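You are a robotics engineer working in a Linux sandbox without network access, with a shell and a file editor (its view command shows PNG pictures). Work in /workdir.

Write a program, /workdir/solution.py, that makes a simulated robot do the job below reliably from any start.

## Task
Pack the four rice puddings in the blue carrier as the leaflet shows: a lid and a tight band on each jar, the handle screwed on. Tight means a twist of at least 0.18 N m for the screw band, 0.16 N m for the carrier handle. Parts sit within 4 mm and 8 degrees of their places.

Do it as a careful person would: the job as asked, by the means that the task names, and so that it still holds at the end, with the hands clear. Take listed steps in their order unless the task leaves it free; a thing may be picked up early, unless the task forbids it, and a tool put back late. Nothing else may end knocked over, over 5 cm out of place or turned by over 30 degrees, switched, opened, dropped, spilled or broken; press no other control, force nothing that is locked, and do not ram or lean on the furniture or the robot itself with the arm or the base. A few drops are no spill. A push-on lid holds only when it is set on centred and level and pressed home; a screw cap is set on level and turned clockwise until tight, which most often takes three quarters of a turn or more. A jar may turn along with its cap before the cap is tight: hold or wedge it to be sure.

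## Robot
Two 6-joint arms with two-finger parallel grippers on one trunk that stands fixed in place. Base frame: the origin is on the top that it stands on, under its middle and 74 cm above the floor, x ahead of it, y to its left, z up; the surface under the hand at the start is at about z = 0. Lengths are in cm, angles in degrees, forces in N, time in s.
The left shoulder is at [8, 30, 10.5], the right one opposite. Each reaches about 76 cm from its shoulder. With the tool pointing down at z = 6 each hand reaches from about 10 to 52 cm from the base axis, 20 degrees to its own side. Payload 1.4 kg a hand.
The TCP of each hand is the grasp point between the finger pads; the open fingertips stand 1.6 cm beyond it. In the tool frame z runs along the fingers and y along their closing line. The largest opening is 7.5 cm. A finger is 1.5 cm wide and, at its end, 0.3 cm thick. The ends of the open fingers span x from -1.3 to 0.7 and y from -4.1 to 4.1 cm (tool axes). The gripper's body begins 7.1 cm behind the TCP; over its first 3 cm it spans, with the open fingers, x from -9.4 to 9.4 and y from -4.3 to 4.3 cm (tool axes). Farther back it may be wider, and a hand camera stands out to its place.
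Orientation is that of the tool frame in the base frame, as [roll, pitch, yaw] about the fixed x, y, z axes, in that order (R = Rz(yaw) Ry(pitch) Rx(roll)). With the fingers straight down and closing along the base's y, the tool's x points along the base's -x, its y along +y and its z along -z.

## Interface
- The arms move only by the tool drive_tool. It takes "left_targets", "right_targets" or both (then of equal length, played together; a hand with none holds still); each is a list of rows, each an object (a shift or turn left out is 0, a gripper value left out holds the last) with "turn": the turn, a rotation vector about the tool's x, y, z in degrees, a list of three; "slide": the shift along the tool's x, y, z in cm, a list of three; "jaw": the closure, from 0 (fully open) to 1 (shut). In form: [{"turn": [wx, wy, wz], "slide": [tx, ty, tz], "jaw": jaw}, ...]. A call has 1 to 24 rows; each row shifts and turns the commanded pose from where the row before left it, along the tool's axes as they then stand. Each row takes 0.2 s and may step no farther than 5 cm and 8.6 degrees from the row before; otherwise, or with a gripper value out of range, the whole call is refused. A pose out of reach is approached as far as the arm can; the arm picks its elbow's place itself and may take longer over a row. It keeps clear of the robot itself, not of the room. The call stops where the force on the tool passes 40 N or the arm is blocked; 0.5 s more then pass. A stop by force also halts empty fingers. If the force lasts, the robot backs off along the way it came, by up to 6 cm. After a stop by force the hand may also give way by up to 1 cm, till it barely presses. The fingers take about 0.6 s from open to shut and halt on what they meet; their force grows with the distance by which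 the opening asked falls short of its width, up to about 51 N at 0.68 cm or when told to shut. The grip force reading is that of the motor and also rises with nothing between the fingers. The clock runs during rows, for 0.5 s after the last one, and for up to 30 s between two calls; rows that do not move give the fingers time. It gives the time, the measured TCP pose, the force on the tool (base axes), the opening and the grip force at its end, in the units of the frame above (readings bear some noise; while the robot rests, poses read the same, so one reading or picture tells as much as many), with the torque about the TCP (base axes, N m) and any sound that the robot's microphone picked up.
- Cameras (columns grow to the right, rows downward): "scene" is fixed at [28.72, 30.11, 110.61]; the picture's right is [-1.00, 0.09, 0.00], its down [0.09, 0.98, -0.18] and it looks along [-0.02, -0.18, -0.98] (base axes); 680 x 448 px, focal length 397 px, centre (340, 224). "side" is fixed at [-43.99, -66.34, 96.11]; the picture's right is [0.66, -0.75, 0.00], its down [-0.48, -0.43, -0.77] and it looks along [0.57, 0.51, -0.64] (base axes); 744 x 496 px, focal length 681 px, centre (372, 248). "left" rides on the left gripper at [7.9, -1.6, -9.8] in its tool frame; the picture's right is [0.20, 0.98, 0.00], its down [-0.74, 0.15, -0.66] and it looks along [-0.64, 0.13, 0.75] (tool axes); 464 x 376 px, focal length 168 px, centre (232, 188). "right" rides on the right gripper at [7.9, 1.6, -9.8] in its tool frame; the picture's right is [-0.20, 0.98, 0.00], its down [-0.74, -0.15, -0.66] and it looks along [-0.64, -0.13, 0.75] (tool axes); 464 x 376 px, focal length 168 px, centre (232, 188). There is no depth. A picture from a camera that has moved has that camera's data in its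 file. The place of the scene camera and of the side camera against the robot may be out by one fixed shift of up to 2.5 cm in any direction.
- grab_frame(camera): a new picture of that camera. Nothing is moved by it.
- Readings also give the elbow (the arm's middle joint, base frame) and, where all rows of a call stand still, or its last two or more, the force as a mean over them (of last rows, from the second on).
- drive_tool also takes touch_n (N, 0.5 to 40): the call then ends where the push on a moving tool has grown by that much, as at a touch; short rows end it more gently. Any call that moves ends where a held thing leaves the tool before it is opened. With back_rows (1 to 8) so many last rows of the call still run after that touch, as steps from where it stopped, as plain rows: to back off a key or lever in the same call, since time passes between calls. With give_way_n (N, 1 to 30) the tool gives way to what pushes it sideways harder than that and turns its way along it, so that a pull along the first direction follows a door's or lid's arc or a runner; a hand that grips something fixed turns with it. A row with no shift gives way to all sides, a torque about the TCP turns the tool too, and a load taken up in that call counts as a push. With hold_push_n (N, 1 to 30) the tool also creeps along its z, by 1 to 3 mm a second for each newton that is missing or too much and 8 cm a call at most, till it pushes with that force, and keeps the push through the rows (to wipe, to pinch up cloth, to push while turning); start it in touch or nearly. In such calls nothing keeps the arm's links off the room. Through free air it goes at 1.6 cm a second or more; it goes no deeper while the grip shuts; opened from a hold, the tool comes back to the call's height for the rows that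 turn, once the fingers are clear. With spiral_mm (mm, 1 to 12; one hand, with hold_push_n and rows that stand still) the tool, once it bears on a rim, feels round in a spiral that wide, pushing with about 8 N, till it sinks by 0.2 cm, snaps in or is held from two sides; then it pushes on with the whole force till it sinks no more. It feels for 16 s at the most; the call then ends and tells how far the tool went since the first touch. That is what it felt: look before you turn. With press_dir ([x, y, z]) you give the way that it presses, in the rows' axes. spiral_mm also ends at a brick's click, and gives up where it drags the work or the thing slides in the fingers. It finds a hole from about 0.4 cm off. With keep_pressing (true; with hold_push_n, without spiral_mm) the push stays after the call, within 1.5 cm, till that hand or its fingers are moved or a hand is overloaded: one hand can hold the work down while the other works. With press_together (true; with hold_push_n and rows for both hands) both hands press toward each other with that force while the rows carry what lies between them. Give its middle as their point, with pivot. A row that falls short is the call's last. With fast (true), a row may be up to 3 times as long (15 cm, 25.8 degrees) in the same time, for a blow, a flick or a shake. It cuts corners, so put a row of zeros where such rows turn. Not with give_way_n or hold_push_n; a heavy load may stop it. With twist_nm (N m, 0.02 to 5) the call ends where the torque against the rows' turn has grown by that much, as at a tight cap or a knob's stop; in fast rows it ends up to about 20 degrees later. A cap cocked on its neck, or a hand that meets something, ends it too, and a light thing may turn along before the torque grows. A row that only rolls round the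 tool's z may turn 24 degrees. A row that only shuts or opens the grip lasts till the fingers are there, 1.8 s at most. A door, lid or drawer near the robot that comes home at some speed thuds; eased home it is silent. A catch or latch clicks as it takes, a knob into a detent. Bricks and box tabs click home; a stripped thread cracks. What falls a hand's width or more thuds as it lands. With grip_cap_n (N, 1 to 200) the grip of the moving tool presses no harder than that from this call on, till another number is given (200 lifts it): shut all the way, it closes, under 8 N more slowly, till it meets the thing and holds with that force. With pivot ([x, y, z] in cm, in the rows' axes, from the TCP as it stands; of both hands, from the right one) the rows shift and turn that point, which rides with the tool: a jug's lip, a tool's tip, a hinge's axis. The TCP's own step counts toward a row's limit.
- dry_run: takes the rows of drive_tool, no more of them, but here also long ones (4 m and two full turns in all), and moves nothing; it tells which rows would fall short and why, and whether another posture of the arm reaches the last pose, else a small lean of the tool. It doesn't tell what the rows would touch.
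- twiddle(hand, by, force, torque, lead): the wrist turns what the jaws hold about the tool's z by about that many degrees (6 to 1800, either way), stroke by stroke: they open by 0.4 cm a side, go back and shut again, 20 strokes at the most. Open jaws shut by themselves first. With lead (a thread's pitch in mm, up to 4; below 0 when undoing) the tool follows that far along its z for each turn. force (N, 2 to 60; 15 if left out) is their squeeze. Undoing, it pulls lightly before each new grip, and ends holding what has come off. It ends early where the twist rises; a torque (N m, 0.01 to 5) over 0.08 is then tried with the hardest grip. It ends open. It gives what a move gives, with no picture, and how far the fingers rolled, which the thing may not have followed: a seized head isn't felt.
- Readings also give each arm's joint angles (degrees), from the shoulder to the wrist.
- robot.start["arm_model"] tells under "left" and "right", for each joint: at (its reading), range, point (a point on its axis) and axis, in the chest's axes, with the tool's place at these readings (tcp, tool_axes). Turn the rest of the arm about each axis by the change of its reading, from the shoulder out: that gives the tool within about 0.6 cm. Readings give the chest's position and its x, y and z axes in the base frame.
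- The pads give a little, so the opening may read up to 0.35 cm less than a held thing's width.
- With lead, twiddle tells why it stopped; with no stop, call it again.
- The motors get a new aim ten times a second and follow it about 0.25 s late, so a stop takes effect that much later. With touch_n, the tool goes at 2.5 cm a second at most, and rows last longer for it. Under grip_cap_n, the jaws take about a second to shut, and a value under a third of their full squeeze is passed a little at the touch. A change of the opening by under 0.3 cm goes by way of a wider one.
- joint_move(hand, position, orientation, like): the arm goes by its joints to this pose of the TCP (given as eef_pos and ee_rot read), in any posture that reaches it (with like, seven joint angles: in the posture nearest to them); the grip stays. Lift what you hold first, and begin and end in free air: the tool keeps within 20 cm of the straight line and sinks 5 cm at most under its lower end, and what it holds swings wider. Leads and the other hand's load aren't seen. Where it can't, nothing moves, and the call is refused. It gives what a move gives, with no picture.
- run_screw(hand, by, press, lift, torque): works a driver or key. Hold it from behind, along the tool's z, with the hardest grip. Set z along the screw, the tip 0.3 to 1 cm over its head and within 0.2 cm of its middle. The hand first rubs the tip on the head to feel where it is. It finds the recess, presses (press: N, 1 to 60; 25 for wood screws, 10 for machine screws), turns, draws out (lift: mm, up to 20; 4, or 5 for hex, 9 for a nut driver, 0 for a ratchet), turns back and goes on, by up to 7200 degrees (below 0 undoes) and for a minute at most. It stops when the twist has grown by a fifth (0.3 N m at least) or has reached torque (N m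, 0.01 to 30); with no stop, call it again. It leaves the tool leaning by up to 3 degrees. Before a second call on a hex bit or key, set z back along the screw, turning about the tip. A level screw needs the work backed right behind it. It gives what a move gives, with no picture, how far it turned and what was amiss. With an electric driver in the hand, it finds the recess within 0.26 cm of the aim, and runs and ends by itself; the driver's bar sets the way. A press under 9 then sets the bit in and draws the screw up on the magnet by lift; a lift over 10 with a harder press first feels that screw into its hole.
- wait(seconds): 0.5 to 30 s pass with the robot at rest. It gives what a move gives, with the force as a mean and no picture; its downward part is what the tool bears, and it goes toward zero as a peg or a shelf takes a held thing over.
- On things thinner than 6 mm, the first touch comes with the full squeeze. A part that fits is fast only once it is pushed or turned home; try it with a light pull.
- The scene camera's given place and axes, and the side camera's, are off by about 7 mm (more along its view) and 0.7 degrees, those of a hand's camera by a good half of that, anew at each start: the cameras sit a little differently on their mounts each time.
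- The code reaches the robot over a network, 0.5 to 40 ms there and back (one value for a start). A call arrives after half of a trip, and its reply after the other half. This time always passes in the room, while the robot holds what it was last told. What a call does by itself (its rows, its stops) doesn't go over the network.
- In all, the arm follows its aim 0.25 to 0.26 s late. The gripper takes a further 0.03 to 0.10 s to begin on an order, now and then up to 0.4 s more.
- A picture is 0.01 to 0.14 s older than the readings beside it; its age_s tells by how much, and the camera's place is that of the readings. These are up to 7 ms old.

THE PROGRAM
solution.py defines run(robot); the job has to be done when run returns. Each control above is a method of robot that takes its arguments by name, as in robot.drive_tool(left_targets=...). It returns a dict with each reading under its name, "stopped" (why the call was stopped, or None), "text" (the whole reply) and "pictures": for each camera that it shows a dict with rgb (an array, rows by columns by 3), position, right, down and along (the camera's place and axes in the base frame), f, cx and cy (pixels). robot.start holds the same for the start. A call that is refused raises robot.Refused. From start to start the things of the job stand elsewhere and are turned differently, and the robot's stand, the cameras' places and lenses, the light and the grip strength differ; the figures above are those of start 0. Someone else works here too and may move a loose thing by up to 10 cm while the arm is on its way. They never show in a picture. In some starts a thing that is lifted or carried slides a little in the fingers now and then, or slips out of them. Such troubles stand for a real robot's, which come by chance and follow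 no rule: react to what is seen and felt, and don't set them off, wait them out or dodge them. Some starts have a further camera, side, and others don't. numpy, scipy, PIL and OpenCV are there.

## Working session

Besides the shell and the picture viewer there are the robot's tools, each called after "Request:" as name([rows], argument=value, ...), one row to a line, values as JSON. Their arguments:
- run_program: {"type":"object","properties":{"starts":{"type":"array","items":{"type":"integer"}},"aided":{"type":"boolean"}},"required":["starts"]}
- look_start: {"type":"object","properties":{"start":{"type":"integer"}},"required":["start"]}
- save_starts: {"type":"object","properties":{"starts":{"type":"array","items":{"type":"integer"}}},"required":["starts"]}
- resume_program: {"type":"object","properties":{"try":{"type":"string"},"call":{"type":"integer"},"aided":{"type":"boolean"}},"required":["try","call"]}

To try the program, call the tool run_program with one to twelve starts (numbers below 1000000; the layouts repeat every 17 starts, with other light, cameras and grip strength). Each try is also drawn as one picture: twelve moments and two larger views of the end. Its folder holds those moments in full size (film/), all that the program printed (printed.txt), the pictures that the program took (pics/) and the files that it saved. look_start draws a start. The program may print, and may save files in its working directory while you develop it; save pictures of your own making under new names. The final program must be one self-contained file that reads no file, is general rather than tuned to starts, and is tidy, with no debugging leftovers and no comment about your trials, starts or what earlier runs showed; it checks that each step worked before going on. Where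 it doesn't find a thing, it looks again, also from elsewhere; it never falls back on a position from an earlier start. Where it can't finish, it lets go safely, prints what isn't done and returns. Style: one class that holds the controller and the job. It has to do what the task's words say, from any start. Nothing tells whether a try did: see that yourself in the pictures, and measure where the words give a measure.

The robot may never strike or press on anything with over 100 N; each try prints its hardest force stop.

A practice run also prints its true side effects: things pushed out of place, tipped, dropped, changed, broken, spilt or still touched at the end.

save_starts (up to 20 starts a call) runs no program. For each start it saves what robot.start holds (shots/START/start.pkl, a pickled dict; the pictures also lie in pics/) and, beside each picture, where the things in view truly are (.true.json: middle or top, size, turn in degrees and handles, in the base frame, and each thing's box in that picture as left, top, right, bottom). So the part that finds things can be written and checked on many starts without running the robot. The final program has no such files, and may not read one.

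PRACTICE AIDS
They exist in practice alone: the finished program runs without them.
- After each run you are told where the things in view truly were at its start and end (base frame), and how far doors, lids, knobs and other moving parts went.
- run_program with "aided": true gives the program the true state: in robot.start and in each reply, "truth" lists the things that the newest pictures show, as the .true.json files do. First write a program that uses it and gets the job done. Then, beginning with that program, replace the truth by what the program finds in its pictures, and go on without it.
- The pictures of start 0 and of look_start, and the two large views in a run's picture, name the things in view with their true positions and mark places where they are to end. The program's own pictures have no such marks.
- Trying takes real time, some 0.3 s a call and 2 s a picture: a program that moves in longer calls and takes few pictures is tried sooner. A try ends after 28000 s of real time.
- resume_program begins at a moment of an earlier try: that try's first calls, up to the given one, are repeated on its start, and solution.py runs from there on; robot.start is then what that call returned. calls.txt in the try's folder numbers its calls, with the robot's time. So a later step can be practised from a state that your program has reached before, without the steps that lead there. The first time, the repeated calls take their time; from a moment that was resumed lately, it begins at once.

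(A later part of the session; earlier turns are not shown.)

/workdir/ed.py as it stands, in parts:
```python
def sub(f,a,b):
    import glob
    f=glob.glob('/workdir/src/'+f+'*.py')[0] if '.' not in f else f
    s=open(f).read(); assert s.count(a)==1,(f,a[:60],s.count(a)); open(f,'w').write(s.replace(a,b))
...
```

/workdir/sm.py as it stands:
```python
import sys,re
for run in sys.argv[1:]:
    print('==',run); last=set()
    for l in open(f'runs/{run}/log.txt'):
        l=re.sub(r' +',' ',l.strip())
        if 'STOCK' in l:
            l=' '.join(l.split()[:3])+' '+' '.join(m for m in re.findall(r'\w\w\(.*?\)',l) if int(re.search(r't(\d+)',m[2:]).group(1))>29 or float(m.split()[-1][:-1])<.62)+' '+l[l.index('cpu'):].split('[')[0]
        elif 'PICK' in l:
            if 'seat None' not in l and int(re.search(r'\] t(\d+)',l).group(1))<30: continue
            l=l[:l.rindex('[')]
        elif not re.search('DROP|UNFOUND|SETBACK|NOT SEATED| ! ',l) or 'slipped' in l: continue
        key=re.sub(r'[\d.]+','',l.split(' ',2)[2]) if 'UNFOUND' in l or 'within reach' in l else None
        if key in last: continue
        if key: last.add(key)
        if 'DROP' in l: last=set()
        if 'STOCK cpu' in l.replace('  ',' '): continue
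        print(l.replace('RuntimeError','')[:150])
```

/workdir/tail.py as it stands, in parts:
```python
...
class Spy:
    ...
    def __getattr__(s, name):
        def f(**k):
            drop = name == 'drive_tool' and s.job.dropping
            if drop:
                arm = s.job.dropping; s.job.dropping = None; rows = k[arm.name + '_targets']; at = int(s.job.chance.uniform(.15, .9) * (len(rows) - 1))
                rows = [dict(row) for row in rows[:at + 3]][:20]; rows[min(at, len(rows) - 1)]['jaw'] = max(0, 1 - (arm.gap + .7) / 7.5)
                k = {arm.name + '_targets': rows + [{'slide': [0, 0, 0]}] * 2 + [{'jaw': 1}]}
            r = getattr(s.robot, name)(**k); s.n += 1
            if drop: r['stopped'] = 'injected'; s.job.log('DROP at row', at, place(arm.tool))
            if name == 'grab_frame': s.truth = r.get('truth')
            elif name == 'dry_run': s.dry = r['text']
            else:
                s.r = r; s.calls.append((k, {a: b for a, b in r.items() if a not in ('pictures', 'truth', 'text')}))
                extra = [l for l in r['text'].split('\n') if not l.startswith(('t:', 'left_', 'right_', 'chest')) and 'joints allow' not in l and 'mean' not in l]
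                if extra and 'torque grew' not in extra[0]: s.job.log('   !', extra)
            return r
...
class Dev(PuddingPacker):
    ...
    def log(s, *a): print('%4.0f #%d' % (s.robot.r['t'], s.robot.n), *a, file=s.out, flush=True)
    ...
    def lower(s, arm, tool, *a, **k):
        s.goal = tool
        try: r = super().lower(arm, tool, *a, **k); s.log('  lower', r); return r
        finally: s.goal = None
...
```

```bash
cd /workdir && sed -i "s/re.findall(r'\\\\w\\\\w\\\\(.\*?\\\\)',l)/re.findall(r'[a-z][a-z]\\\\(.*?\\\\)',l)/" sm.py && python sm.py 016_start19 016_start21 016_start23 016_start31 016_start24 016_start26 016_start32 016_start33
```

```text
== 016_start19
173 #132 DROP at row 7 [23.31 19.07 5.06]
186 #136 ! ['heard: thud']
363 #276 DROP at row 10 [ 26.43 -22.1 5.83]
716 #495 PICK band right lean 26 cost 7.4 [ 54.59 -15.45 -0. ] t0 seat None [ 16.07 -11.87 0.88] t19 
729 #507 DROP at row 6 [ 53.41 -15.68 4.21]
869 #601 DROP at row 13 [ 15.48 -17.06 12.97]
== 016_start21
121 #92 DROP at row 9 [46.26 35.12 6.9 ]
160 #128 STOCK ja(43,15 t64 0.73) cpu 21 
204 #142 ! ['stops so far: 1', 'stopped in row 6 (left hand): the arm was blocked; the commanded pose is now the measured one']
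208 #143 ! ['stops so far: 1']
213 #144 ! ['stops so far: 1']
218 #145 ! ['stops so far: 1']
221 #147 ! ['stops so far: 1']
224 #149 ! ['stops so far: 1']
227 #151 ! ['stops so far: 1']
229 #152 ! ['stops so far: 1']
230 #153 ! ['stops so far: 1']
232 #154 ! ['stops so far: 1']
234 #155 ! ['stops so far: 2', 'stopped in row 5 (left hand): the arm was blocked; the commanded pose is now the measured one']
235 #157 ! ['stops so far: 2']
238 #159 ! ['stops so far: 2']
241 #161 ! ['stops so far: 2']
243 #162 ! ['stops so far: 2']
244 #163 ! ['stops so far: 2']
246 #164 ! ['stops so far: 2']
248 #165 ! ['stops so far: 3, the hardest at 41 N', 'stopped in row 6 (left hand): the force on the tool passed its limit at 41 N (the readings are fr
249 #167 ! ['stops so far: 3, the hardest at 41 N']
253 #169 ! ['stops so far: 3, the hardest at 41 N']
256 #171 ! ['stops so far: 3, the hardest at 41 N']
258 #172 ! ['stops so far: 3, the hardest at 41 N']
259 #173 ! ['stops so far: 3, the hardest at 41 N']
261 #174 ! ['stops so far: 3, the hardest at 41 N']
262 #175 ! ['stops so far: 4, the hardest at 41 N', 'stopped in row 4 (left hand): the force on the tool passed its limit at 41 N (the readings are fr
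264 #177 ! ['stops so far: 4, the hardest at 41 N']
268 #179 ! ['stops so far: 4, the hardest at 41 N']
270 #181 ! ['stops so far: 4, the hardest at 41 N']
272 #182 ! ['stops so far: 4, the hardest at 41 N']
274 #183 ! ['stops so far: 4, the hardest at 41 N']
276 #184 ! ['stops so far: 5, the hardest at 42 N', 'stopped in row 9 (left hand): the force on the tool passed its limit at 42 N (the readings are fr
278 #186 ! ['stops so far: 5, the hardest at 42 N']
278 #186 SETBACK ('the jar does not go into its place')
283 #188 ! ['stops so far: 5, the hardest at 42 N']
286 #190 ! ['stops so far: 5, the hardest at 42 N']
286 #191 ! ['stops so far: 5, the hardest at 42 N']
287 #192 ! ['stops so far: 5, the hardest at 42 N']
288 #193 ! ['stops so far: 5, the hardest at 42 N']
290 #194 ! ['stops so far: 5, the hardest at 42 N']
291 #195 ! ['stops so far: 5, the hardest at 42 N']
293 #196 ! ['stops so far: 5, the hardest at 42 N']
294 #197 ! ['stops so far: 5, the hardest at 42 N']
296 #199 ! ['stops so far: 5, the hardest at 42 N']
300 #200 ! ['stops so far: 5, the hardest at 42 N']
303 #203 ! ['stops so far: 5, the hardest at 42 N']
305 #206 ! ['stops so far: 5, the hardest at 42 N']
308 #209 ! ['stops so far: 5, the hardest at 42 N']
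311 #212 ! ['stops so far: 5, the hardest at 42 N']
313 #215 ! ['stops so far: 5, the hardest at 42 N']
315 #218 ! ['stops so far: 5, the hardest at 42 N']
317 #221 ! ['stops so far: 5, the hardest at 42 N']
321 #224 ! ['stops so far: 5, the hardest at 42 N']
324 #227 ! ['stops so far: 5, the hardest at 42 N']
328 #230 ! ['stops so far: 5, the hardest at 42 N']
328 #232 STOCK ja(44,16 t75 0.71) cpu 22 
353 #234 ! ['stops so far: 5, the hardest at 42 N']
356 #237 ! ['stops so far: 5, the hardest at 42 N']
357 #238 ! ['stops so far: 5, the hardest at 42 N']
359 #239 ! ['stops so far: 5, the hardest at 42 N']
360 #240 ! ['stops so far: 5, the hardest at 42 N']
366 #242 ! ['stops so far: 5, the hardest at 42 N']
367 #243 ! ['stops so far: 5, the hardest at 42 N']
369 #245 ! ['stops so far: 5, the hardest at 42 N']
371 #246 ! ['stops so far: 5, the hardest at 42 N']
373 #247 ! ['stops so far: 5, the hardest at 42 N']
374 #248 ! ['stops so far: 5, the hardest at 42 N']
376 #249 ! ['stops so far: 6, the hardest at 42 N', 'stopped in row 6 (left hand): the force on the tool passed its limit at 41 N (the readings are fr
378 #251 ! ['stops so far: 6, the hardest at 42 N']
380 #253 ! ['stops so far: 6, the hardest at 42 N']
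382 #255 ! ['stops so far: 6, the hardest at 42 N']
384 #256 ! ['stops so far: 6, the hardest at 42 N']
386 #257 ! ['stops so far: 6, the hardest at 42 N']
388 #258 ! ['stops so far: 6, the hardest at 42 N']
389 #259 ! ['stops so far: 7, the hardest at 42 N', 'stopped in row 4 (left hand): the force on the tool passed its limit at 41 N (the readings are fr
391 #261 ! ['stops so far: 7, the hardest at 42 N']
394 #263 ! ['stops so far: 7, the hardest at 42 N']
397 #265 ! ['stops so far: 7, the hardest at 42 N']
399 #266 ! ['stops so far: 7, the hardest at 42 N']
400 #267 ! ['stops so far: 7, the hardest at 42 N']
402 #268 ! ['stops so far: 7, the hardest at 42 N']
403 #269 ! ['stops so far: 8, the hardest at 42 N', 'stopped in row 5 (left hand): the arm was blocked; the commanded pose is now the measured one']
405 #271 ! ['stops so far: 8, the hardest at 42 N']
408 #273 ! ['stops so far: 8, the hardest at 42 N']
410 #275 ! ['stops so far: 8, the hardest at 42 N']
412 #276 ! ['stops so far: 8, the hardest at 42 N']
414 #277 ! ['stops so far: 8, the hardest at 42 N']
416 #278 ! ['stops so far: 8, the hardest at 42 N']
417 #279 ! ['stops so far: 9, the hardest at 42 N', 'stopped in row 5 (left hand): the force on the tool passed its limit at 41 N (the readings are fr
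419 #281 ! ['stops so far: 9, the hardest at 42 N']
421 #283 ! ['stops so far: 9, the hardest at 42 N']
423 #285 ! ['stops so far: 9, the hardest at 42 N']
425 #286 ! ['stops so far: 9, the hardest at 42 N']
427 #287 ! ['stops so far: 9, the hardest at 42 N']
428 #288 ! ['stops so far: 9, the hardest at 42 N']
430 #289 ! ['stops so far: 10, the hardest at 42 N', 'stopped in row 5 (left hand): the arm was blocked; the commanded pose is now the measured one']
432 #291 ! ['stops so far: 10, the hardest at 42 N']
432 #291 SETBACK ('the jar does not go into its place')
435 #293 ! ['stops so far: 10, the hardest at 42 N']
437 #295 ! ['stops so far: 10, the hardest at 42 N']
438 #296 ! ['stops so far: 10, the hardest at 42 N']
439 #297 ! ['stops so far: 10, the hardest at 42 N']
441 #298 ! ['stops so far: 10, the hardest at 42 N']
442 #299 ! ['stops so far: 10, the hardest at 42 N']
444 #300 ! ['stops so far: 10, the hardest at 42 N']
445 #301 ! ['stops so far: 10, the hardest at 42 N']
448 #303 ! ['stops so far: 10, the hardest at 42 N']
452 #304 ! ['stops so far: 10, the hardest at 42 N']
454 #307 ! ['stops so far: 10, the hardest at 42 N']
456 #310 ! ['stops so far: 10, the hardest at 42 N']
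460 #313 ! ['stops so far: 10, the hardest at 42 N']
463 #316 ! ['stops so far: 10, the hardest at 42 N']
465 #319 ! ['stops so far: 10, the hardest at 42 N']
467 #322 ! ['stops so far: 10, the hardest at 42 N']
469 #325 ! ['stops so far: 10, the hardest at 42 N']
473 #328 ! ['stops so far: 10, the hardest at 42 N']
476 #331 ! ['stops so far: 10, the hardest at 42 N']
481 #334 ! ['stops so far: 10, the hardest at 42 N']
481 #336 STOCK ja(44,16 t74 0.71) cpu 22 
508 #338 ! ['stops so far: 10, the hardest at 42 N']
511 #341 ! ['stops so far: 10, the hardest at 42 N']
512 #342 ! ['stops so far: 10, the hardest at 42 N']
513 #343 ! ['stops so far: 10, the hardest at 42 N']
517 #345 ! ['stops so far: 10, the hardest at 42 N']
520 #347 ! ['stops so far: 10, the hardest at 42 N']
522 #348 ! ['stops so far: 10, the hardest at 42 N']
523 #349 ! ['stops so far: 10, the hardest at 42 N']
525 #350 ! ['stops so far: 10, the hardest at 42 N']
526 #351 ! ['stops so far: 11, the hardest at 42 N', 'stopped in row 4 (left hand): the force on the tool passed its limit at 40 N (the readings are f
528 #353 ! ['stops so far: 11, the hardest at 42 N']
532 #355 ! ['stops so far: 11, the hardest at 42 N']
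534 #357 ! ['stops so far: 11, the hardest at 42 N']
536 #358 ! ['stops so far: 11, the hardest at 42 N']
538 #359 ! ['stops so far: 11, the hardest at 42 N']
544 #360 ! ['stops so far: 11, the hardest at 42 N']
548 #361 ! ['stops so far: 11, the hardest at 42 N']
551 #363 ! ['stops so far: 11, the hardest at 42 N']
554 #365 ! ['stops so far: 12, the hardest at 42 N', 'stopped in row 13 (left hand): the force on the tool passed its limit at 40 N (the readings are 
554 #365 SETBACK ('the left hand was stopped on its way')
560 #367 ! ['stops so far: 12, the hardest at 42 N']
562 #368 ! ['stops so far: 12, the hardest at 42 N']
564 #370 ! ['stops so far: 12, the hardest at 42 N']
565 #371 ! ['stops so far: 12, the hardest at 42 N']
567 #372 ! ['stops so far: 12, the hardest at 42 N']
569 #373 ! ['stops so far: 12, the hardest at 42 N']
570 #374 ! ['stops so far: 12, the hardest at 42 N']
572 #375 ! ['stops so far: 12, the hardest at 42 N']
574 #377 ! ['stops so far: 12, the hardest at 42 N']
578 #378 ! ['stops so far: 12, the hardest at 42 N']
580 #381 ! ['stops so far: 12, the hardest at 42 N']
582 #384 ! ['stops so far: 12, the hardest at 42 N']
586 #387 ! ['stops so far: 12, the hardest at 42 N']
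588 #390 ! ['stops so far: 12, the hardest at 42 N']
590 #393 ! ['stops so far: 12, the hardest at 42 N']
592 #396 ! ['stops so far: 12, the hardest at 42 N']
594 #399 ! ['stops so far: 12, the hardest at 42 N']
598 #402 ! ['stops so far: 12, the hardest at 42 N']
601 #405 ! ['stops so far: 12, the hardest at 42 N']
605 #408 ! ['stops so far: 12, the hardest at 42 N']
605 #410 STOCK ja(44,15 t74 0.70) cpu 22 
630 #412 ! ['stops so far: 12, the hardest at 42 N']
633 #415 ! ['stops so far: 12, the hardest at 42 N']
634 #416 ! ['stops so far: 12, the hardest at 42 N']
636 #417 ! ['stops so far: 12, the hardest at 42 N']
637 #418 ! ['stops so far: 12, the hardest at 42 N']
643 #420 ! ['stops so far: 12, the hardest at 42 N']
646 #421 ! ['stops so far: 12, the hardest at 42 N']
648 #423 ! ['stops so far: 12, the hardest at 42 N']
650 #424 ! ['stops so far: 12, the hardest at 42 N']
652 #425 ! ['stops so far: 12, the hardest at 42 N']
654 #426 ! ['stops so far: 12, the hardest at 42 N']
655 #427 ! ['stops so far: 13, the hardest at 42 N', 'stopped in row 3 (left hand): the force on the tool passed its limit at 40 N (the readings are f
656 #429 ! ['stops so far: 13, the hardest at 42 N']
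660 #431 ! ['stops so far: 13, the hardest at 42 N']
663 #433 ! ['stops so far: 13, the hardest at 42 N']
664 #434 ! ['stops so far: 13, the hardest at 42 N']
667 #435 ! ['stops so far: 13, the hardest at 42 N']
672 #436 ! ['stops so far: 13, the hardest at 42 N']
677 #437 ! ['stops so far: 13, the hardest at 42 N']
679 #439 ! ['stops so far: 13, the hardest at 42 N']
682 #441 ! ['stops so far: 13, the hardest at 42 N']
685 #443 ! ['stops so far: 13, the hardest at 42 N']
687 #444 ! ['stops so far: 13, the hardest at 42 N']
688 #445 ! ['stops so far: 14, the hardest at 42 N', 'stopped in row 5 (left hand): the arm was blocked; the commanded pose is now the measured one']
691 #446 ! ['stops so far: 14, the hardest at 42 N']
694 #447 ! ['stops so far: 14, the hardest at 42 N']
699 #448 ! ['stops so far: 14, the hardest at 42 N']
703 #449 ! ['stops so far: 14, the hardest at 42 N']
706 #451 ! ['stops so far: 14, the hardest at 42 N']
710 #453 ! ['stops so far: 14, the hardest at 42 N']
712 #455 ! ['stops so far: 14, the hardest at 42 N']
714 #456 ! ['stops so far: 14, the hardest at 42 N']
716 #457 ! ['stops so far: 14, the hardest at 42 N']
717 #458 ! ['stops so far: 15, the hardest at 42 N', 'stopped in row 5 (left hand): the arm was blocked; the commanded pose is now the measured one']
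721 #459 ! ['stops so far: 15, the hardest at 42 N']
726 #460 ! ['stops so far: 15, the hardest at 42 N']
731 #461 ! ['stops so far: 15, the hardest at 42 N']
734 #463 ! ['stops so far: 15, the hardest at 42 N']
737 #465 ! ['stops so far: 15, the hardest at 42 N']
740 #467 ! ['stops so far: 15, the hardest at 42 N']
742 #468 ! ['stops so far: 15, the hardest at 42 N']
743 #469 ! ['stops so far: 15, the hardest at 42 N']
745 #470 ! ['stops so far: 15, the hardest at 42 N']
746 #471 ! ['stops so far: 16, the hardest at 42 N', 'stopped in row 4 (left hand): the force on the tool passed its limit at 41 N (the readings are f
748 #473 ! ['stops so far: 16, the hardest at 42 N']
748 #473 SETBACK ('the jar does not go into its place')
754 #475 ! ['stops so far: 16, the hardest at 42 N']
754 #476 ! ['stops so far: 16, the hardest at 42 N']
756 #478 ! ['stops so far: 16, the hardest at 42 N']
758 #479 ! ['stops so far: 16, the hardest at 42 N']
758 #480 ! ['stops so far: 16, the hardest at 42 N']
759 #481 ! ['stops so far: 16, the hardest at 42 N']
761 #482 ! ['stops so far: 16, the hardest at 42 N']
762 #483 ! ['stops so far: 16, the hardest at 42 N']
764 #484 ! ['stops so far: 16, the hardest at 42 N']
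765 #485 ! ['stops so far: 16, the hardest at 42 N']
767 #487 ! ['stops so far: 16, the hardest at 42 N']
771 #488 ! ['stops so far: 16, the hardest at 42 N']
773 #491 ! ['stops so far: 16, the hardest at 42 N']
775 #494 ! ['stops so far: 16, the hardest at 42 N']
778 #497 ! ['stops so far: 16, the hardest at 42 N']
781 #500 ! ['stops so far: 16, the hardest at 42 N']
783 #503 ! ['stops so far: 16, the hardest at 42 N']
784 #506 ! ['stops so far: 16, the hardest at 42 N']
786 #509 ! ['stops so far: 16, the hardest at 42 N']
790 #512 ! ['stops so far: 16, the hardest at 42 N']
792 #515 ! ['stops so far: 16, the hardest at 42 N']
797 #518 ! ['stops so far: 16, the hardest at 42 N']
797 #520 STOCK ja(44,15 t74 0.70) cpu 21 
820 #522 ! ['stops so far: 16, the hardest at 42 N']
823 #525 ! ['stops so far: 16, the hardest at 42 N']
825 #526 ! ['stops so far: 16, the hardest at 42 N']
826 #527 ! ['stops so far: 16, the hardest at 42 N']
832 #529 ! ['stops so far: 16, the hardest at 42 N']
833 #530 ! ['stops so far: 16, the hardest at 42 N']
835 #532 ! ['stops so far: 16, the hardest at 42 N']
837 #533 ! ['stops so far: 16, the hardest at 42 N']
839 #534 ! ['stops so far: 16, the hardest at 42 N']
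840 #535 ! ['stops so far: 16, the hardest at 42 N']
842 #536 ! ['stops so far: 17, the hardest at 42 N', 'stopped in row 4 (left hand): the force on the tool passed its limit at 41 N (the readings are f
844 #538 ! ['stops so far: 17, the hardest at 42 N']
847 #540 ! ['stops so far: 17, the hardest at 42 N']
850 #542 ! ['stops so far: 17, the hardest at 42 N']
852 #543 ! ['stops so far: 17, the hardest at 42 N']
854 #544 ! ['stops so far: 17, the hardest at 42 N']
860 #545 ! ['stops so far: 17, the hardest at 42 N']
864 #546 ! ['stops so far: 17, the hardest at 42 N']
867 #548 ! ['stops so far: 17, the hardest at 42 N']
870 #550 ! ['stops so far: 17, the hardest at 42 N']
872 #552 ! ['stops so far: 17, the hardest at 42 N']
874 #553 ! ['stops so far: 17, the hardest at 42 N']
876 #554 ! ['stops so far: 18, the hardest at 42 N', 'stopped in row 5 (left hand): the arm was blocked; the commanded pose is now the measured one']
878 #555 ! ['stops so far: 18, the hardest at 42 N']
881 #556 ! ['stops so far: 18, the hardest at 42 N']
886 #557 ! ['stops so far: 18, the hardest at 42 N']
891 #558 ! ['stops so far: 18, the hardest at 42 N']
894 #560 ! ['stops so far: 18, the hardest at 42 N']
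897 #562 ! ['stops so far: 18, the hardest at 42 N']
899 #564 ! ['stops so far: 18, the hardest at 42 N']
901 #565 ! ['stops so far: 18, the hardest at 42 N']
903 #566 ! ['stops so far: 18, the hardest at 42 N']
904 #567 ! ['stops so far: 19, the hardest at 42 N', 'stopped in row 4 (left hand): the force on the tool passed its limit at 40 N (the readings are f
908 #568 ! ['stops so far: 19, the hardest at 42 N']
913 #569 ! ['stops so far: 19, the hardest at 42 N']
918 #570 ! ['stops so far: 19, the hardest at 42 N']
920 #572 ! ['stops so far: 19, the hardest at 42 N']
924 #574 ! ['stops so far: 19, the hardest at 42 N']
926 #576 ! ['stops so far: 19, the hardest at 42 N']
928 #577 ! ['stops so far: 19, the hardest at 42 N']
930 #578 ! ['stops so far: 19, the hardest at 42 N']
932 #579 ! ['stops so far: 19, the hardest at 42 N']
933 #580 ! ['stops so far: 20, the hardest at 42 N', 'stopped in row 5 (left hand): the force on the tool passed its limit at 42 N (the readings are f
935 #582 ! ['stops so far: 20, the hardest at 42 N']
935 #582 SETBACK ('the jar does not go into its place')
940 #584 ! ['stops so far: 20, the hardest at 42 N']
942 #586 ! ['stops so far: 20, the hardest at 42 N']
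943 #587 ! ['stops so far: 20, the hardest at 42 N']
944 #588 ! ['stops so far: 20, the hardest at 42 N']
945 #589 ! ['stops so far: 20, the hardest at 42 N']
947 #590 ! ['stops so far: 20, the hardest at 42 N']
949 #591 ! ['stops so far: 20, the hardest at 42 N']
950 #592 ! ['stops so far: 20, the hardest at 42 N']
952 #593 ! ['stops so far: 20, the hardest at 42 N']
954 #595 ! ['stops so far: 20, the hardest at 42 N']
957 #596 ! ['stops so far: 20, the hardest at 42 N']
959 #599 ! ['stops so far: 20, the hardest at 42 N']
962 #602 ! ['stops so far: 20, the hardest at 42 N']
965 #605 ! ['stops so far: 20, the hardest at 42 N']
968 #608 ! ['stops so far: 20, the hardest at 42 N']
970 #611 ! ['stops so far: 20, the hardest at 42 N']
972 #614 ! ['stops so far: 20, the hardest at 42 N']
974 #617 ! ['stops so far: 20, the hardest at 42 N']
977 #620 ! ['stops so far: 20, the hardest at 42 N']
980 #623 ! ['stops so far: 20, the hardest at 42 N']
985 #626 ! ['stops so far: 20, the hardest at 42 N']
985 #628 STOCK ja(44,15 t72 0.71) cpu 21 
1010 #630 ! ['stops so far: 20, the hardest at 42 N']
1012 #633 ! ['stops so far: 20, the hardest at 42 N']
1014 #634 ! ['stops so far: 20, the hardest at 42 N']
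1015 #635 ! ['stops so far: 20, the hardest at 42 N']
1015 #637 DROP at row 4 [31.8 2.32 13.17]
1018 #637 ! ['stops so far: 20, the hardest at 42 N']
1020 #638 ! ['stops so far: 20, the hardest at 42 N']
1023 #640 ! ['stops so far: 20, the hardest at 42 N']
1027 #641 ! ['stops so far: 20, the hardest at 42 N']
1029 #644 ! ['stops so far: 20, the hardest at 42 N']
1031 #647 ! ['stops so far: 20, the hardest at 42 N']
1034 #650 ! ['stops so far: 20, the hardest at 42 N']
1037 #653 ! ['stops so far: 20, the hardest at 42 N']
1039 #656 ! ['stops so far: 20, the hardest at 42 N']
1041 #659 ! ['stops so far: 20, the hardest at 42 N']
1044 #662 ! ['stops so far: 20, the hardest at 42 N']
1047 #665 ! ['stops so far: 20, the hardest at 42 N']
1050 #668 ! ['stops so far: 20, the hardest at 42 N']
1055 #671 ! ['stops so far: 20, the hardest at 42 N']
1055 #673 STOCK ja(44,15 t73 0.72) cpu 27 
1085 #675 ! ['stops so far: 20, the hardest at 42 N']
1087 #678 ! ['stops so far: 20, the hardest at 42 N']
1089 #679 ! ['stops so far: 20, the hardest at 42 N']
1090 #680 ! ['stops so far: 20, the hardest at 42 N']
1092 #682 ! ['stops so far: 20, the hardest at 42 N']
1094 #684 ! ['stops so far: 20, the hardest at 42 N']
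1095 #685 ! ['stops so far: 20, the hardest at 42 N']
1096 #686 ! ['stops so far: 20, the hardest at 42 N']
1097 #687 ! ['stops so far: 20, the hardest at 42 N']
1103 #688 ! ['stops so far: 20, the hardest at 42 N']
1107 #689 ! ['stops so far: 20, the hardest at 42 N']
1111 #691 ! ['stops so far: 20, the hardest at 42 N']
1112 #692 ! ['stops so far: 20, the hardest at 42 N']
1114 #693 ! ['stops so far: 20, the hardest at 42 N']
1120 #696 ! ['stops so far: 20, the hardest at 42 N']
1122 #698 ! ['stops so far: 20, the hardest at 42 N']
1123 #699 ! ['stops so far: 20, the hardest at 42 N']
1124 #700 ! ['stops so far: 20, the hardest at 42 N']
1130 #701 ! ['stops so far: 20, the hardest at 42 N']
1131 #702 ! ['stops so far: 20, the hardest at 42 N']
1132 #703 ! ['stops so far: 20, the hardest at 42 N']
1137 #704 ! ['stops so far: 20, the hardest at 42 N']
1138 #705 ! ['stops so far: 20, the hardest at 42 N']
1144 #706 ! ['stops so far: 20, the hardest at 42 N']
1145 #707 ! ['stops so far: 20, the hardest at 42 N']
1146 #708 ! ['stops so far: 20, the hardest at 42 N']
1151 #709 ! ['stops so far: 20, the hardest at 42 N']
1153 #710 ! ['stops so far: 20, the hardest at 42 N']
1158 #711 ! ['stops so far: 20, the hardest at 42 N']
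1160 #712 ! ['stops so far: 20, the hardest at 42 N']
1161 #713 ! ['stops so far: 20, the hardest at 42 N']
1166 #714 ! ['stops so far: 20, the hardest at 42 N']
1167 #715 ! ['stops so far: 20, the hardest at 42 N']
1172 #716 ! ['stops so far: 20, the hardest at 42 N']
1174 #717 ! ['stops so far: 20, the hardest at 42 N']
1175 #718 ! ['stops so far: 20, the hardest at 42 N']
1180 #719 ! ['stops so far: 20, the hardest at 42 N']
1181 #720 ! ['stops so far: 20, the hardest at 42 N']
1187 #721 ! ['stops so far: 20, the hardest at 42 N']
1188 #722 ! ['stops so far: 20, the hardest at 42 N']
1189 #723 ! ['stops so far: 20, the hardest at 42 N']
1194 #724 ! ['stops so far: 20, the hardest at 42 N']
1196 #725 ! ['stops so far: 20, the hardest at 42 N']
1201 #726 ! ['stops so far: 20, the hardest at 42 N']
1202 #727 ! ['stops so far: 20, the hardest at 42 N']
1203 #728 ! ['stops so far: 20, the hardest at 42 N']
1208 #729 ! ['stops so far: 20, the hardest at 42 N']
1210 #730 ! ['stops so far: 20, the hardest at 42 N']
1215 #731 ! ['stops so far: 20, the hardest at 42 N']
1217 #732 ! ['stops so far: 20, the hardest at 42 N']
1218 #733 ! ['stops so far: 20, the hardest at 42 N']
1223 #734 ! ['stops so far: 20, the hardest at 42 N']
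1224 #735 ! ['stops so far: 20, the hardest at 42 N']
1230 #736 ! ['stops so far: 20, the hardest at 42 N']
1231 #737 ! ['stops so far: 20, the hardest at 42 N']
1232 #738 ! ['stops so far: 20, the hardest at 42 N']
1238 #739 ! ['stops so far: 20, the hardest at 42 N']
1239 #740 ! ['stops so far: 20, the hardest at 42 N']
1243 #741 ! ['stops so far: 20, the hardest at 42 N', 'stopped in row 13 (left hand): the torque grew by the amount asked; the commanded pose is now t
1244 #742 ! ['stops so far: 20, the hardest at 42 N']
1247 #743 ! ['stops so far: 20, the hardest at 42 N']
1249 #744 ! ['stops so far: 20, the hardest at 42 N']
1250 #745 ! ['stops so far: 20, the hardest at 42 N', 'stopped in row 3 (left hand): the torque grew by the amount asked; the commanded pose is now th
1251 #746 ! ['stops so far: 20, the hardest at 42 N']
1252 #747 ! ['stops so far: 20, the hardest at 42 N']
1254 #749 ! ['stops so far: 20, the hardest at 42 N']
1256 #751 ! ['stops so far: 20, the hardest at 42 N']
== 016_start23
156 #114 DROP at row 12 [29.16 12.27 6.33]
161 #114 SETBACK ('the right hand was stopped on its way')
400 #292 DROP at row 6 [ 24.08 -47.96 6.61]
404 #292 ! ['heard: thud']
439 #328 SETBACK ('no lid is seen within reach')
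665 #503 DROP at row 18 [ 41.94 -50.44 5. ]
708 #539 STOCK ba(38,-15 t35 0.77) cpu 10 
987 #697 DROP at row 13 [ 31.36 -47.49 14.37]
1028 #733 STOCK ha(45,-21 t88 0.75) ba(38,-15 t34 0.76) cpu 15 
1028 #733 PICK handle right lean 100 cost 20.6 [ 44.64 -21.18 1.56] t88 seat None [ 26.17 -38.99 2.77] t90 
1071 #750 PICK handle right lean 48 cost 3.9 [ 26.17 -38.99 2.77] t90 seat 0 [37.02 -3.72 2.7 ] t0 
== 016_start31
172 #131 DROP at row 5 [31.95 38.29 6.57]
363 #273 DROP at row 6 [ 15.43 -35.03 6.13]
529 #545 DROP at row 14 [ 24.47 -46.41 5.97]
817 #715 DROP at row 6 [ 50.37 -32.72 12.96]
858 #751 STOCK ha(47,-20 t87 0.71) cpu 9 
858 #751 PICK handle right lean -65 cost 7.3 [ 47.05 -19.78 1.41] t87 seat None [ 16. -45. 0.] t0 
== 016_start24
123 #92 ! ['stopped in row 12 (left hand): the held thing left the tool; the commanded pose is now the measured one']
238 #176 DROP at row 9 [18.56 49.89 7.57]
279 #212 STOCK ja(29,39 t91 0.68) cpu 19 
332 #227 ! ['heard: thud']
360 #259 STOCK ja(29,39 t90 0.70) ja(36,53 t87 0.68) cpu 21 
360 #259 PICK jar left lean -50 cost 10.1 [28.81 38.91 2.54] t90 seat None [24.97 -3.01 1.36] t9 
435 #299 PICK jar left lean 75 cost 14.8 [35.55 53.34 3.46] t87 seat None [25.05 -9.1 1.72] t18 
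451 #309 SETBACK ('there is no way to set the jar down as it is held')
502 #353 STOCK ja(37,49 t91 0.68) cpu 18 
502 #353 PICK jar left lean 55 cost 5.7 [36.55 48.58 3.72] t91 seat 1 [30.2 23.25 1. ] t0 
560 #384 DROP at row 16 [19.08 19.93 5.95]
602 #420 STOCK li(35,24 t34 0.73) cpu 8 
642 #443 SETBACK ('the lid is not where it was')
682 #479 STOCK li(35,23 t34 0.74) cpu 7 
715 #499 PICK lid right lean 26 cost 4.9 [ 41.37 -19.47 0.85] t29 seat None [16. 21. 0.] t0 
778 #541 SETBACK ('no lid is seen within reach')
817 #577 STOCK li(35,24 t35 0.77) cpu 7 
859 #610 STOCK li(35,23 t35 0.73) cpu 7 
900 #643 STOCK li(35,24 t34 0.71) cpu 7 
940 #676 STOCK li(35,24 t35 0.72) cpu 7 
1037 #727 DROP at row 15 [14.62 -2.61 4.88]
1080 #763 STOCK li(35,23 t33 0.74) ba(39,11 t24 0.59) cpu 11 
1080 #763 UNFOUND band [39.58 10.37 2.4 ] tilt 137 yaw 156.0
1096 #766 SETBACK ('the band is not where it was')
1133 #802 STOCK li(35,23 t33 0.73) ba(39,11 t25 0.58) cpu 9 
1328 #910 SETBACK ('the band does not go into its place')
1376 #955 STOCK li(35,24 t30 0.72) ba(22,12 t179 0.71) cpu 9 
1472 #1006 DROP at row 5 [35.08 -9.68 13.73]
1512 #1042 STOCK li(35,23 t31 0.76) ba(22,12 t178 0.72) cpu 12 
1534 #1049 ! ['stopped in row 4 (left hand): the held thing left the tool; the commanded pose is now the measured one']
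1572 #1085 STOCK ba(22,12 t178 0.68) cpu 14 
1692 #1146 SETBACK ('the handle does not go into its place')
1740 #1190 STOCK li(35,24 t32 0.85) ba(22,12 t180 0.67) cpu 13 
1854 #1249 SETBACK ('the handle does not go into its place')
1902 #1294 STOCK li(35,24 t31 0.81) ba(22,12 t179 0.70) cpu 12 
2017 #1354 SETBACK ('the handle does not go into its place')
2066 #1399 STOCK ba(22,12 t178 0.71) cpu 13 
2182 #1459 SETBACK ('the handle does not go into its place')
== 016_start26
126 #92 DROP at row 1 [42.66 24.28 7.05]
165 #128 STOCK ja(40,49 t179 0.70) cpu 21 
165 #128 UNFOUND jar [40.12 49.33 4.3 ] tilt 0 yaw 70.0
263 #192 SETBACK ('no jar is seen within reach')
300 #228 STOCK ja(40,49 t178 0.69) cpu 20 
453 #330 DROP at row 4 [ 39.47 -10.96 6.37]
493 #366 STOCK li(42,-5 t140 0.57) cpu 7 
522 #386 SETBACK ('no lid is seen within reach')
560 #422 STOCK li(42,-6 t36 0.58) cpu 7 
560 #422 UNFOUND lid [41.99 -6.07 1.3 ] tilt 142 yaw -37.0
599 #455 STOCK li(42,-5 t141 0.57) cpu 7 
640 #488 STOCK li(42,-5 t141 0.57) cpu 7 
679 #521 STOCK li(42,-5 t142 0.58) cpu 7 
720 #554 STOCK li(42,-6 t37 0.57) cpu 6 
735 #563 DROP at row 13 [ 47.63 -30.93 5.71]
778 #599 STOCK ba(37,-9 t177 0.72) cpu 10 
778 #599 UNFOUND lid [41.99 -6.07 1.3 ] tilt 142 yaw -37.0
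957 #697 SETBACK ('the fingers missed the band')
996 #733 STOCK ba(37,-9 t179 0.70) cpu 10 
1102 #793 DROP at row 11 [50.04 -5.64 12.88]
1107 #793 ! ['heard: thud']
1144 #829 STOCK ha(41,1 t90 0.69) li(42,-5 t142 0.56) ba(37,-9 t176 0.66) cpu 15 
1144 #829 UNFOUND handle [45.49 6.73 3.9 ] tilt 116 yaw -84.0
1144 #829 SETBACK ('no handle is seen within reach')
1192 #862 STOCK ha(41,2 t90 0.65) ba(37,-9 t178 0.67) cpu 14 
1192 #862 UNFOUND lid [41.99 -6.07 1.3 ] tilt 142 yaw -37.0
1238 #895 STOCK ha(41,1 t89 0.63) ba(37,-9 t179 0.71) cpu 15 
1287 #928 STOCK ha(41,2 t90 0.70) ba(37,-9 t177 0.69) cpu 15 
1336 #961 STOCK ha(41,1 t89 0.67) li(42,-6 t37 0.57) ba(37,-9 t178 0.69) cpu 14 
1336 #961 PICK handle left lean 90 cost 20.6 [40.96 1.18 1.67] t89 seat None [ 28. -18. 1.] t0 
1357 #964 SETBACK ('the handle is not where it was')
== 016_start32
168 #129 SETBACK ('the jar is not where it was')
238 #174 DROP at row 9 [23.04 24.52 6.71]
279 #210 STOCK ja(27,24 t89 0.75) cpu 23 
327 #229 PICK jar left lean -90 cost 18.3 [27.44 24.49 2.47] t89 seat None [42.28 42.62 3.59] t90 
354 #248 PICK jar left lean 55 cost 4.9 [42.28 42.62 3.59] t90 seat 3 [33.05 21.09 1. ] t0 
440 #318 DROP at row 12 [19.36 16.45 5.67]
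482 #354 UNFOUND lid [30.95 16.93 4.1 ] tilt 142 yaw 6.0
512 #371 SETBACK ('no lid is seen within reach')
550 #407 UNFOUND lid [40.69 10.44 8.5 ] tilt 11 yaw -127.0
710 #539 STOCK li(31,17 t27 0.58) cpu 6 
878 #630 PICK band right lean 26 cost 5.7 [ 18.94 -22.21 -0. ] t0 seat None [ 16. -12. 0.] t0 
920 #662 DROP at row 15 [ 15.62 -11.06 4.56]
964 #698 STOCK ba(38,16 t175 0.75) cpu 10 
964 #698 UNFOUND lid [30.95 17.03 4.1 ] tilt 142 yaw 9.0
964 #698 PICK band right lean 26 cost 5.5 [ 45.22 -23.96 0.97] t0 seat None [ 16. -18. 0.] t0 
1087 #767 DROP at row 7 [35.93 -8.47 14. ]
1128 #803 STOCK ha(38,6 t83 0.76) li(31,17 t27 0.59) ba(38,16 t177 0.75) cpu 15 
1128 #803 UNFOUND lid [30.95 16.93 4.1 ] tilt 142 yaw 10.0
1128 #803 PICK handle left lean 80 cost 8.3 [38.41 5.94 1.52] t83 seat None [ 16. -21. 0.] t0 
== 016_start33
148 #113 DROP at row 17 [29.79 32.42 7.26]
189 #149 STOCK ja(47,17 t90 0.76) cpu 24 
264 #185 ! ["left hand out of reach, approached as far as the arm can: row 7 (row 7: the arm would meet the robot's body; short by 0.5 cm and 0.0 degr
265 #186 SETBACK ('the fingers missed the jar')
302 #222 STOCK ja(47,17 t91 0.78) cpu 23 
354 #242 PICK jar left lean -45 cost 9.0 [47.16 17.17 2.46] t91 seat None [28. 27. 1.] t0 
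494 #350 DROP at row 6 [ 16.13 -22.32 5.6 ]
747 #512 DROP at row 8 [ 31.4 -41.91 4.71]
753 #512 ! ['heard: thud']
987 #653 DROP at row 16 [ 33.2 -30.12 14.41]
1029 #689 STOCK ha(17,2 t86 0.67) cpu 6 
1029 #689 SETBACK ('no handle is seen within reach')
1069 #722 STOCK ha(17,2 t88 0.74) cpu 8 
1110 #755 UNFOUND handle [22.7 1.71 4.4 ] tilt 88 yaw -93.0
1149 #788 STOCK ha(17,2 t88 0.76) cpu 7 
1189 #821 STOCK ha(17,2 t88 0.78) cpu 7 
```

```bash
cd /workdir
python - <<'E'
from ed import sub
sub('tail.py', "'joints allow' not in l and", "'joints allow' not in l and 'stops so far' not in l and")
sub('tail.py', "s.job.log('   !', extra)", "s.job.log('   !', str(extra)[:90])")
sub('sm.py', "        l=re.sub(r' +',' ',l.strip())", "        l=re.sub(r' +',' ',l.strip())\n        if 'stops so far' in l: continue")
E
sed -n 60,80p dev.py; cat src/b_view.py | sed -n 1,54p; sed -n 60,185p src/a_kin.py
```

```text
def tframe(V):
    v=[v for v in V if v.by=='pick'][0]; C=v.things[0].pose; tc=[t for w in V for t in w.truth if t['name']=='jar carrier'][0]
    return C,shift(place(C))@about(Z,((yaw_of(C)/DEG-tc['yaw']+45)%90-45)*DEG)@shift([-tc['centre'][0],-tc['centre'][1],0])
def tnear(v,G,name,p):
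    L=[t for t in v.truth if t['name']==NAMES[name]]
    if not L: return np.full(3,np.nan),None
    t=min(L,key=lambda t:norm(carry(G,np.array([t['centre']]))[0]-p)); return carry(G,np.array([t['centre']]))[0],t


# ---------------------------------------------------------------------------------------- views

FINGER_CORNERS = np.array([(.7, 0, 1.6), (-.8, 0, 1.6), (.7, .3, 1.6), (-.8, .3, 1.6), (-9, 0, -5.2), (-9, 0, -7),
                           (.7, 0, -7), (.7, 2.7, -5), (.7, 2.7, -7)])
PALM_CORNERS = np.vstack([grid((-9, 1), (-4.4, 4.4), (-6.8, -9.5)), grid((-4.4,), (-3, 3), (-15,))])


def project(view, points):
    """The pixels of points given in the table's frame."""
    local = (points - place(view.eye)) @ view.eye[:3, :3]
    return view.focal * local[..., :2] / np.maximum(local[..., 2:], 0.2) + view.centre


def sample(image, pixels, mode=cv2.INTER_LINEAR):
    """An image's values at a two-dimensional array of pixels."""
    return cv2.remap(image, pixels.astype(np.float32), None, mode).astype(np.float32)


def fill_hull(mask, pixels, value, grow=0):
    hull = cv2.convexHull(np.clip(pixels, -3000, 3000).round().astype(np.int32))
    cv2.fillConvexPoly(mask, hull, value)
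    cv2.polylines(mask, [hull], True, value, 2 * grow + 1)


def open_pixels(view):
    """A mask of what the camera's own hand doesn't hide."""
    mask = np.zeros(view.image.shape[:2], np.uint8)
    mask[3:-3, 3:-3] = 1
    finger = FINGER_CORNERS + view.gap / 2 * Y
    for corners in (finger, finger * [1, -1, 1], PALM_CORNERS):
        fill_hull(mask, project(view, carry(view.tool, corners)), 0, grow=3)
    return mask


def sees(view, points, mask=None):
    mask = view.open if mask is None else mask
    column, row = np.moveaxis(project(view, points).round().astype(int), -1, 0)
    return mask[row.clip(0, mask.shape[0] - 1), column.clip(0, mask.shape[1] - 1)] > 0


def tint(colours, white=(0, 0)):
    """Red and blue against green, as logarithms: both are zero for white, whatever the brightness."""
    red, green, blue = np.moveaxis(np.log(colours + np.float32(6)), -1, 0)
    return red - green - white[0], blue - green - white[1]


def white_of(views):
    """A camera's colour cast. All else in the room is warmer than white, but for a few small things."""
    colours = np.vstack([view.image[view.open > 0][::20] for view in views])
    red, blue = tint(colours[(colours.min(1) > 90) & (colours.max(1) < 245)])
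    coolest = np.argsort(red - blue)[len(red) // 20:len(red) // 7]
    return np.median([red[coolest], blue[coolest]], axis=1)


def carry(pose, points):
    return points @ np.swapaxes(pose[..., :3, :3], -1, -2) + pose[..., None, :3, 3]


def tilt_of(pose):
    return np.arccos(np.clip(pose[..., 2, 2], -1, 1))


def yaw_of(pose):
    return np.arctan2(pose[..., 1, 0], pose[..., 0, 0])


def alike(pose, other):
    step = step_of(inv(pose) @ other)
    return norm(step[:3]) < .9 and norm(step[3:]) < 8 * DEG


def unit(vector):
    return vector / (norm(vector, axis=-1, keepdims=True) + 1e-12)


def grid(*axes):
    return np.stack(np.meshgrid(*axes, indexing='ij'), -1).reshape(-1, len(axes)).astype(float)


# ----------------------------------------------------------------------------------------- arms

JOINT_AXES = np.array([Z, Y, Y, Y, Z, X])
JOINT_PLACES = np.array([[0, 0, 0], [2, 0, 0], [0, 0, 26.4], [24.5, 0, 6], [7.4, 0, 0], [0, 0, 0]])
WRIST_TO_TOOL = shift([16.63, 0, -4.4]) @ about(Y, 90 * DEG)
JOINT_LOW = np.array([-140, -85, -66, -85, -85, -115]) * DEG
JOINT_HIGH = np.array([140, 115, 82, 85, 85, 115]) * DEG
LINK_MASSES = np.array([0, 1.2, 0.9, 0.45, 0.4, 0.6])
LINK_CENTRES = np.array([[0, 0, 0], [0, 0, 13], [12, 0, 5], [4, 0, 2], [3, 0, 0], [8, 0, 0]])

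# An arm's errors: its base, its joints' zeros, its camera's mount, sag per N m, and play.
BASE, ZEROS, MOUNT, SAG, PLAY = range(5)
ERROR_UNITS = np.array([[1] * 3 + [DEG] * 3, [DEG] * 6, [1] * 3 + [DEG] * 3, [DEG] * 6, [DEG] * 6])
USUAL_ERRORS = ERROR_UNITS * [[0] * 6, [0] * 6, [0] * 6, [0, .07, .1, .4, .2, 0], [-.12, 0, 0, 0, -.05, -.07]]
ERROR_SPREAD = ERROR_UNITS * [[1, 1, .4, .5, .5, .01], [.6, .6, .6, 3, 2, 3], [.25, .25, .45, .3, .3, .3],
                              [.001, .03, .04, .15, .1, .001], [.04, .02, .02, .02, .04, .04]]


def link_frames(joints):
    """The frames of the six links and of the tool, seen from the arm's base."""
    links = shift(JOINT_PLACES) @ spin(joints[..., None] * JOINT_AXES)
    frames = [links[..., 0, :, :]]
    for i in range(1, 6):
        frames.append(frames[-1] @ links[..., i, :, :])
    return np.stack(frames + [frames[-1] @ WRIST_TO_TOOL], -3)


def tool_frame(joints):
    return link_frames(joints)[..., 6, :, :]


def solve_joints(tool):
    """Inverse of tool_frame. A pose out of reach gives an elbow beyond its limit."""
    wrist = tool @ inv(WRIST_TO_TOOL)
    x, y, z = np.moveaxis(place(wrist), -1, 0)
    swing = np.arctan2(y, x)
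    local = about(Z, -swing) @ wrist
    pitch = np.arctan2(-local[..., 2, 0], local[..., 0, 0])
    out, up = np.hypot(x, y) - 2 - 7.4 * np.cos(pitch), z + 7.4 * np.sin(pitch)
    upper, fore = 26.4, np.hypot(24.5, 6)
    bend = np.arccos(np.clip((out ** 2 + up ** 2 - upper ** 2 - fore ** 2) / (2 * upper * fore), -1, 1))
    shoulder = np.arctan2(out, up) - np.arctan2(fore * np.sin(bend), upper + fore * np.cos(bend))
    elbow = bend - np.arctan2(24.5, 6)
    return np.stack([swing, shoulder, elbow, pitch - shoulder - elbow, np.arcsin(np.clip(local[..., 1, 0], -1, 1)),
                     np.arctan2(-local[..., 1, 2], local[..., 1, 1])], -1)


def joint_errors(errors, joints, play=0.0):
    """How far the true joints lie from the motors' readings."""
    frames = link_frames(joints)[..., :6, :, :]
    centres = carry(frames, LINK_CENTRES[:, None])[..., 0, :]
    outer = np.triu(np.ones((6, 6))) * LINK_MASSES
    moments = outer @ centres - outer.sum(1)[:, None] * place(frames)
    axes = (frames[..., :3, :3] @ JOINT_AXES[..., None])[..., 0]
    torques = (np.cross(moments, -0.0981 * Z) * axes).sum(-1)
    return errors[ZEROS] + errors[SAG] * torques + errors[PLAY] * play


def true_tool(arm, joints, play=0.0, errors=None):
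    """Where the tool truly is at these motor readings."""
    errors = arm.errors if errors is None else errors
    return arm.base @ pose_of(errors[BASE]) @ tool_frame(joints + joint_errors(errors, joints, play))


def motor_joints(arm, tool):
    """The motor readings that truly put the tool at this pose."""
    joints = solve_joints(inv(arm.base @ pose_of(arm.errors[BASE])) @ tool)
    return joints - joint_errors(arm.errors, joints - arm.errors[ZEROS])


def joint_room(joints):
    """The angle left to the nearest joint limit."""
    return np.minimum(joints - JOINT_LOW, JOINT_HIGH - joints).min(-1)


# Balls (x, y, z, radius) that cover the arm. A finger's y is counted from its pad.
FINGER_BALLS = np.array([(x, r, z, r) for z, r, xs in [
    (1.42, .18, (-.62, 0, .52)), (.7, .25, (-1.3, -.4, .45)), (-.2, .35, (-2, -.8, .35)),
    (-1.5, .55, (-2.8, -1.3, .15)), (-3, .85, (-3.8, -2, -.15)), (-5.2, 1.75, (-7.2, -4.1, -1))] for x in xs])
PALM_BALLS = np.array([(x, y, -7.9, 1.4) for x in (-8, -5.3, -2.7, 0) for y in (-3, 0, 3)]
                      + [(-4.4, 0, z, 3.2) for z in (-11, -15, -19)]
                      + [(2, 0, -12, 1.6), (5, 0, -12, 1.6), (8.5, -1.7, -10.5, 2.2), (8.5, 1.7, -10.5, 2.2)])
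LINK_BALLS = [(4, [(0, 0, 5.5, 3.2), (0, 0, 8, 3.4)]), (3, [(0, 0, 0, 4), (3, 0, 5, 4)]),
              (2, [(0, 0, 0, 5), (6, 0, 6, 4), (12, 0, 6, 3.5), (18, 0, 6, 3.5)]),
              (1, [(0, 0, 7, 4), (0, 0, 13, 4), (0, 0, 19, 4)])]


def hand_balls(gap):
    sides = np.repeat([.5, -.5, 0], [len(FINGER_BALLS), len(FINGER_BALLS), len(PALM_BALLS)])
    shut = np.vstack([FINGER_BALLS, FINGER_BALLS * [1, -1, 1, 1], PALM_BALLS])
    return shut + np.multiply.outer(gap, np.outer(sides, [0, 1, 0, 0]))


def arm_balls(arm, joints, gap):
    """The centres and radii of the balls that cover the hand and the links."""
    frames = arm.base @ pose_of(arm.errors[BASE]) @ link_frames(joints + joint_errors(arm.errors, joints))
    groups = [(6, hand_balls(gap))] + [(link, np.array(balls)) for link, balls in LINK_BALLS]
    centres = [carry(frames[..., link, :, :], balls[..., :3]) for link, balls in groups]
    return np.concatenate(centres, -2), np.vstack([hand_balls(0)] + [balls for _, balls in LINK_BALLS])[:, 3]
```

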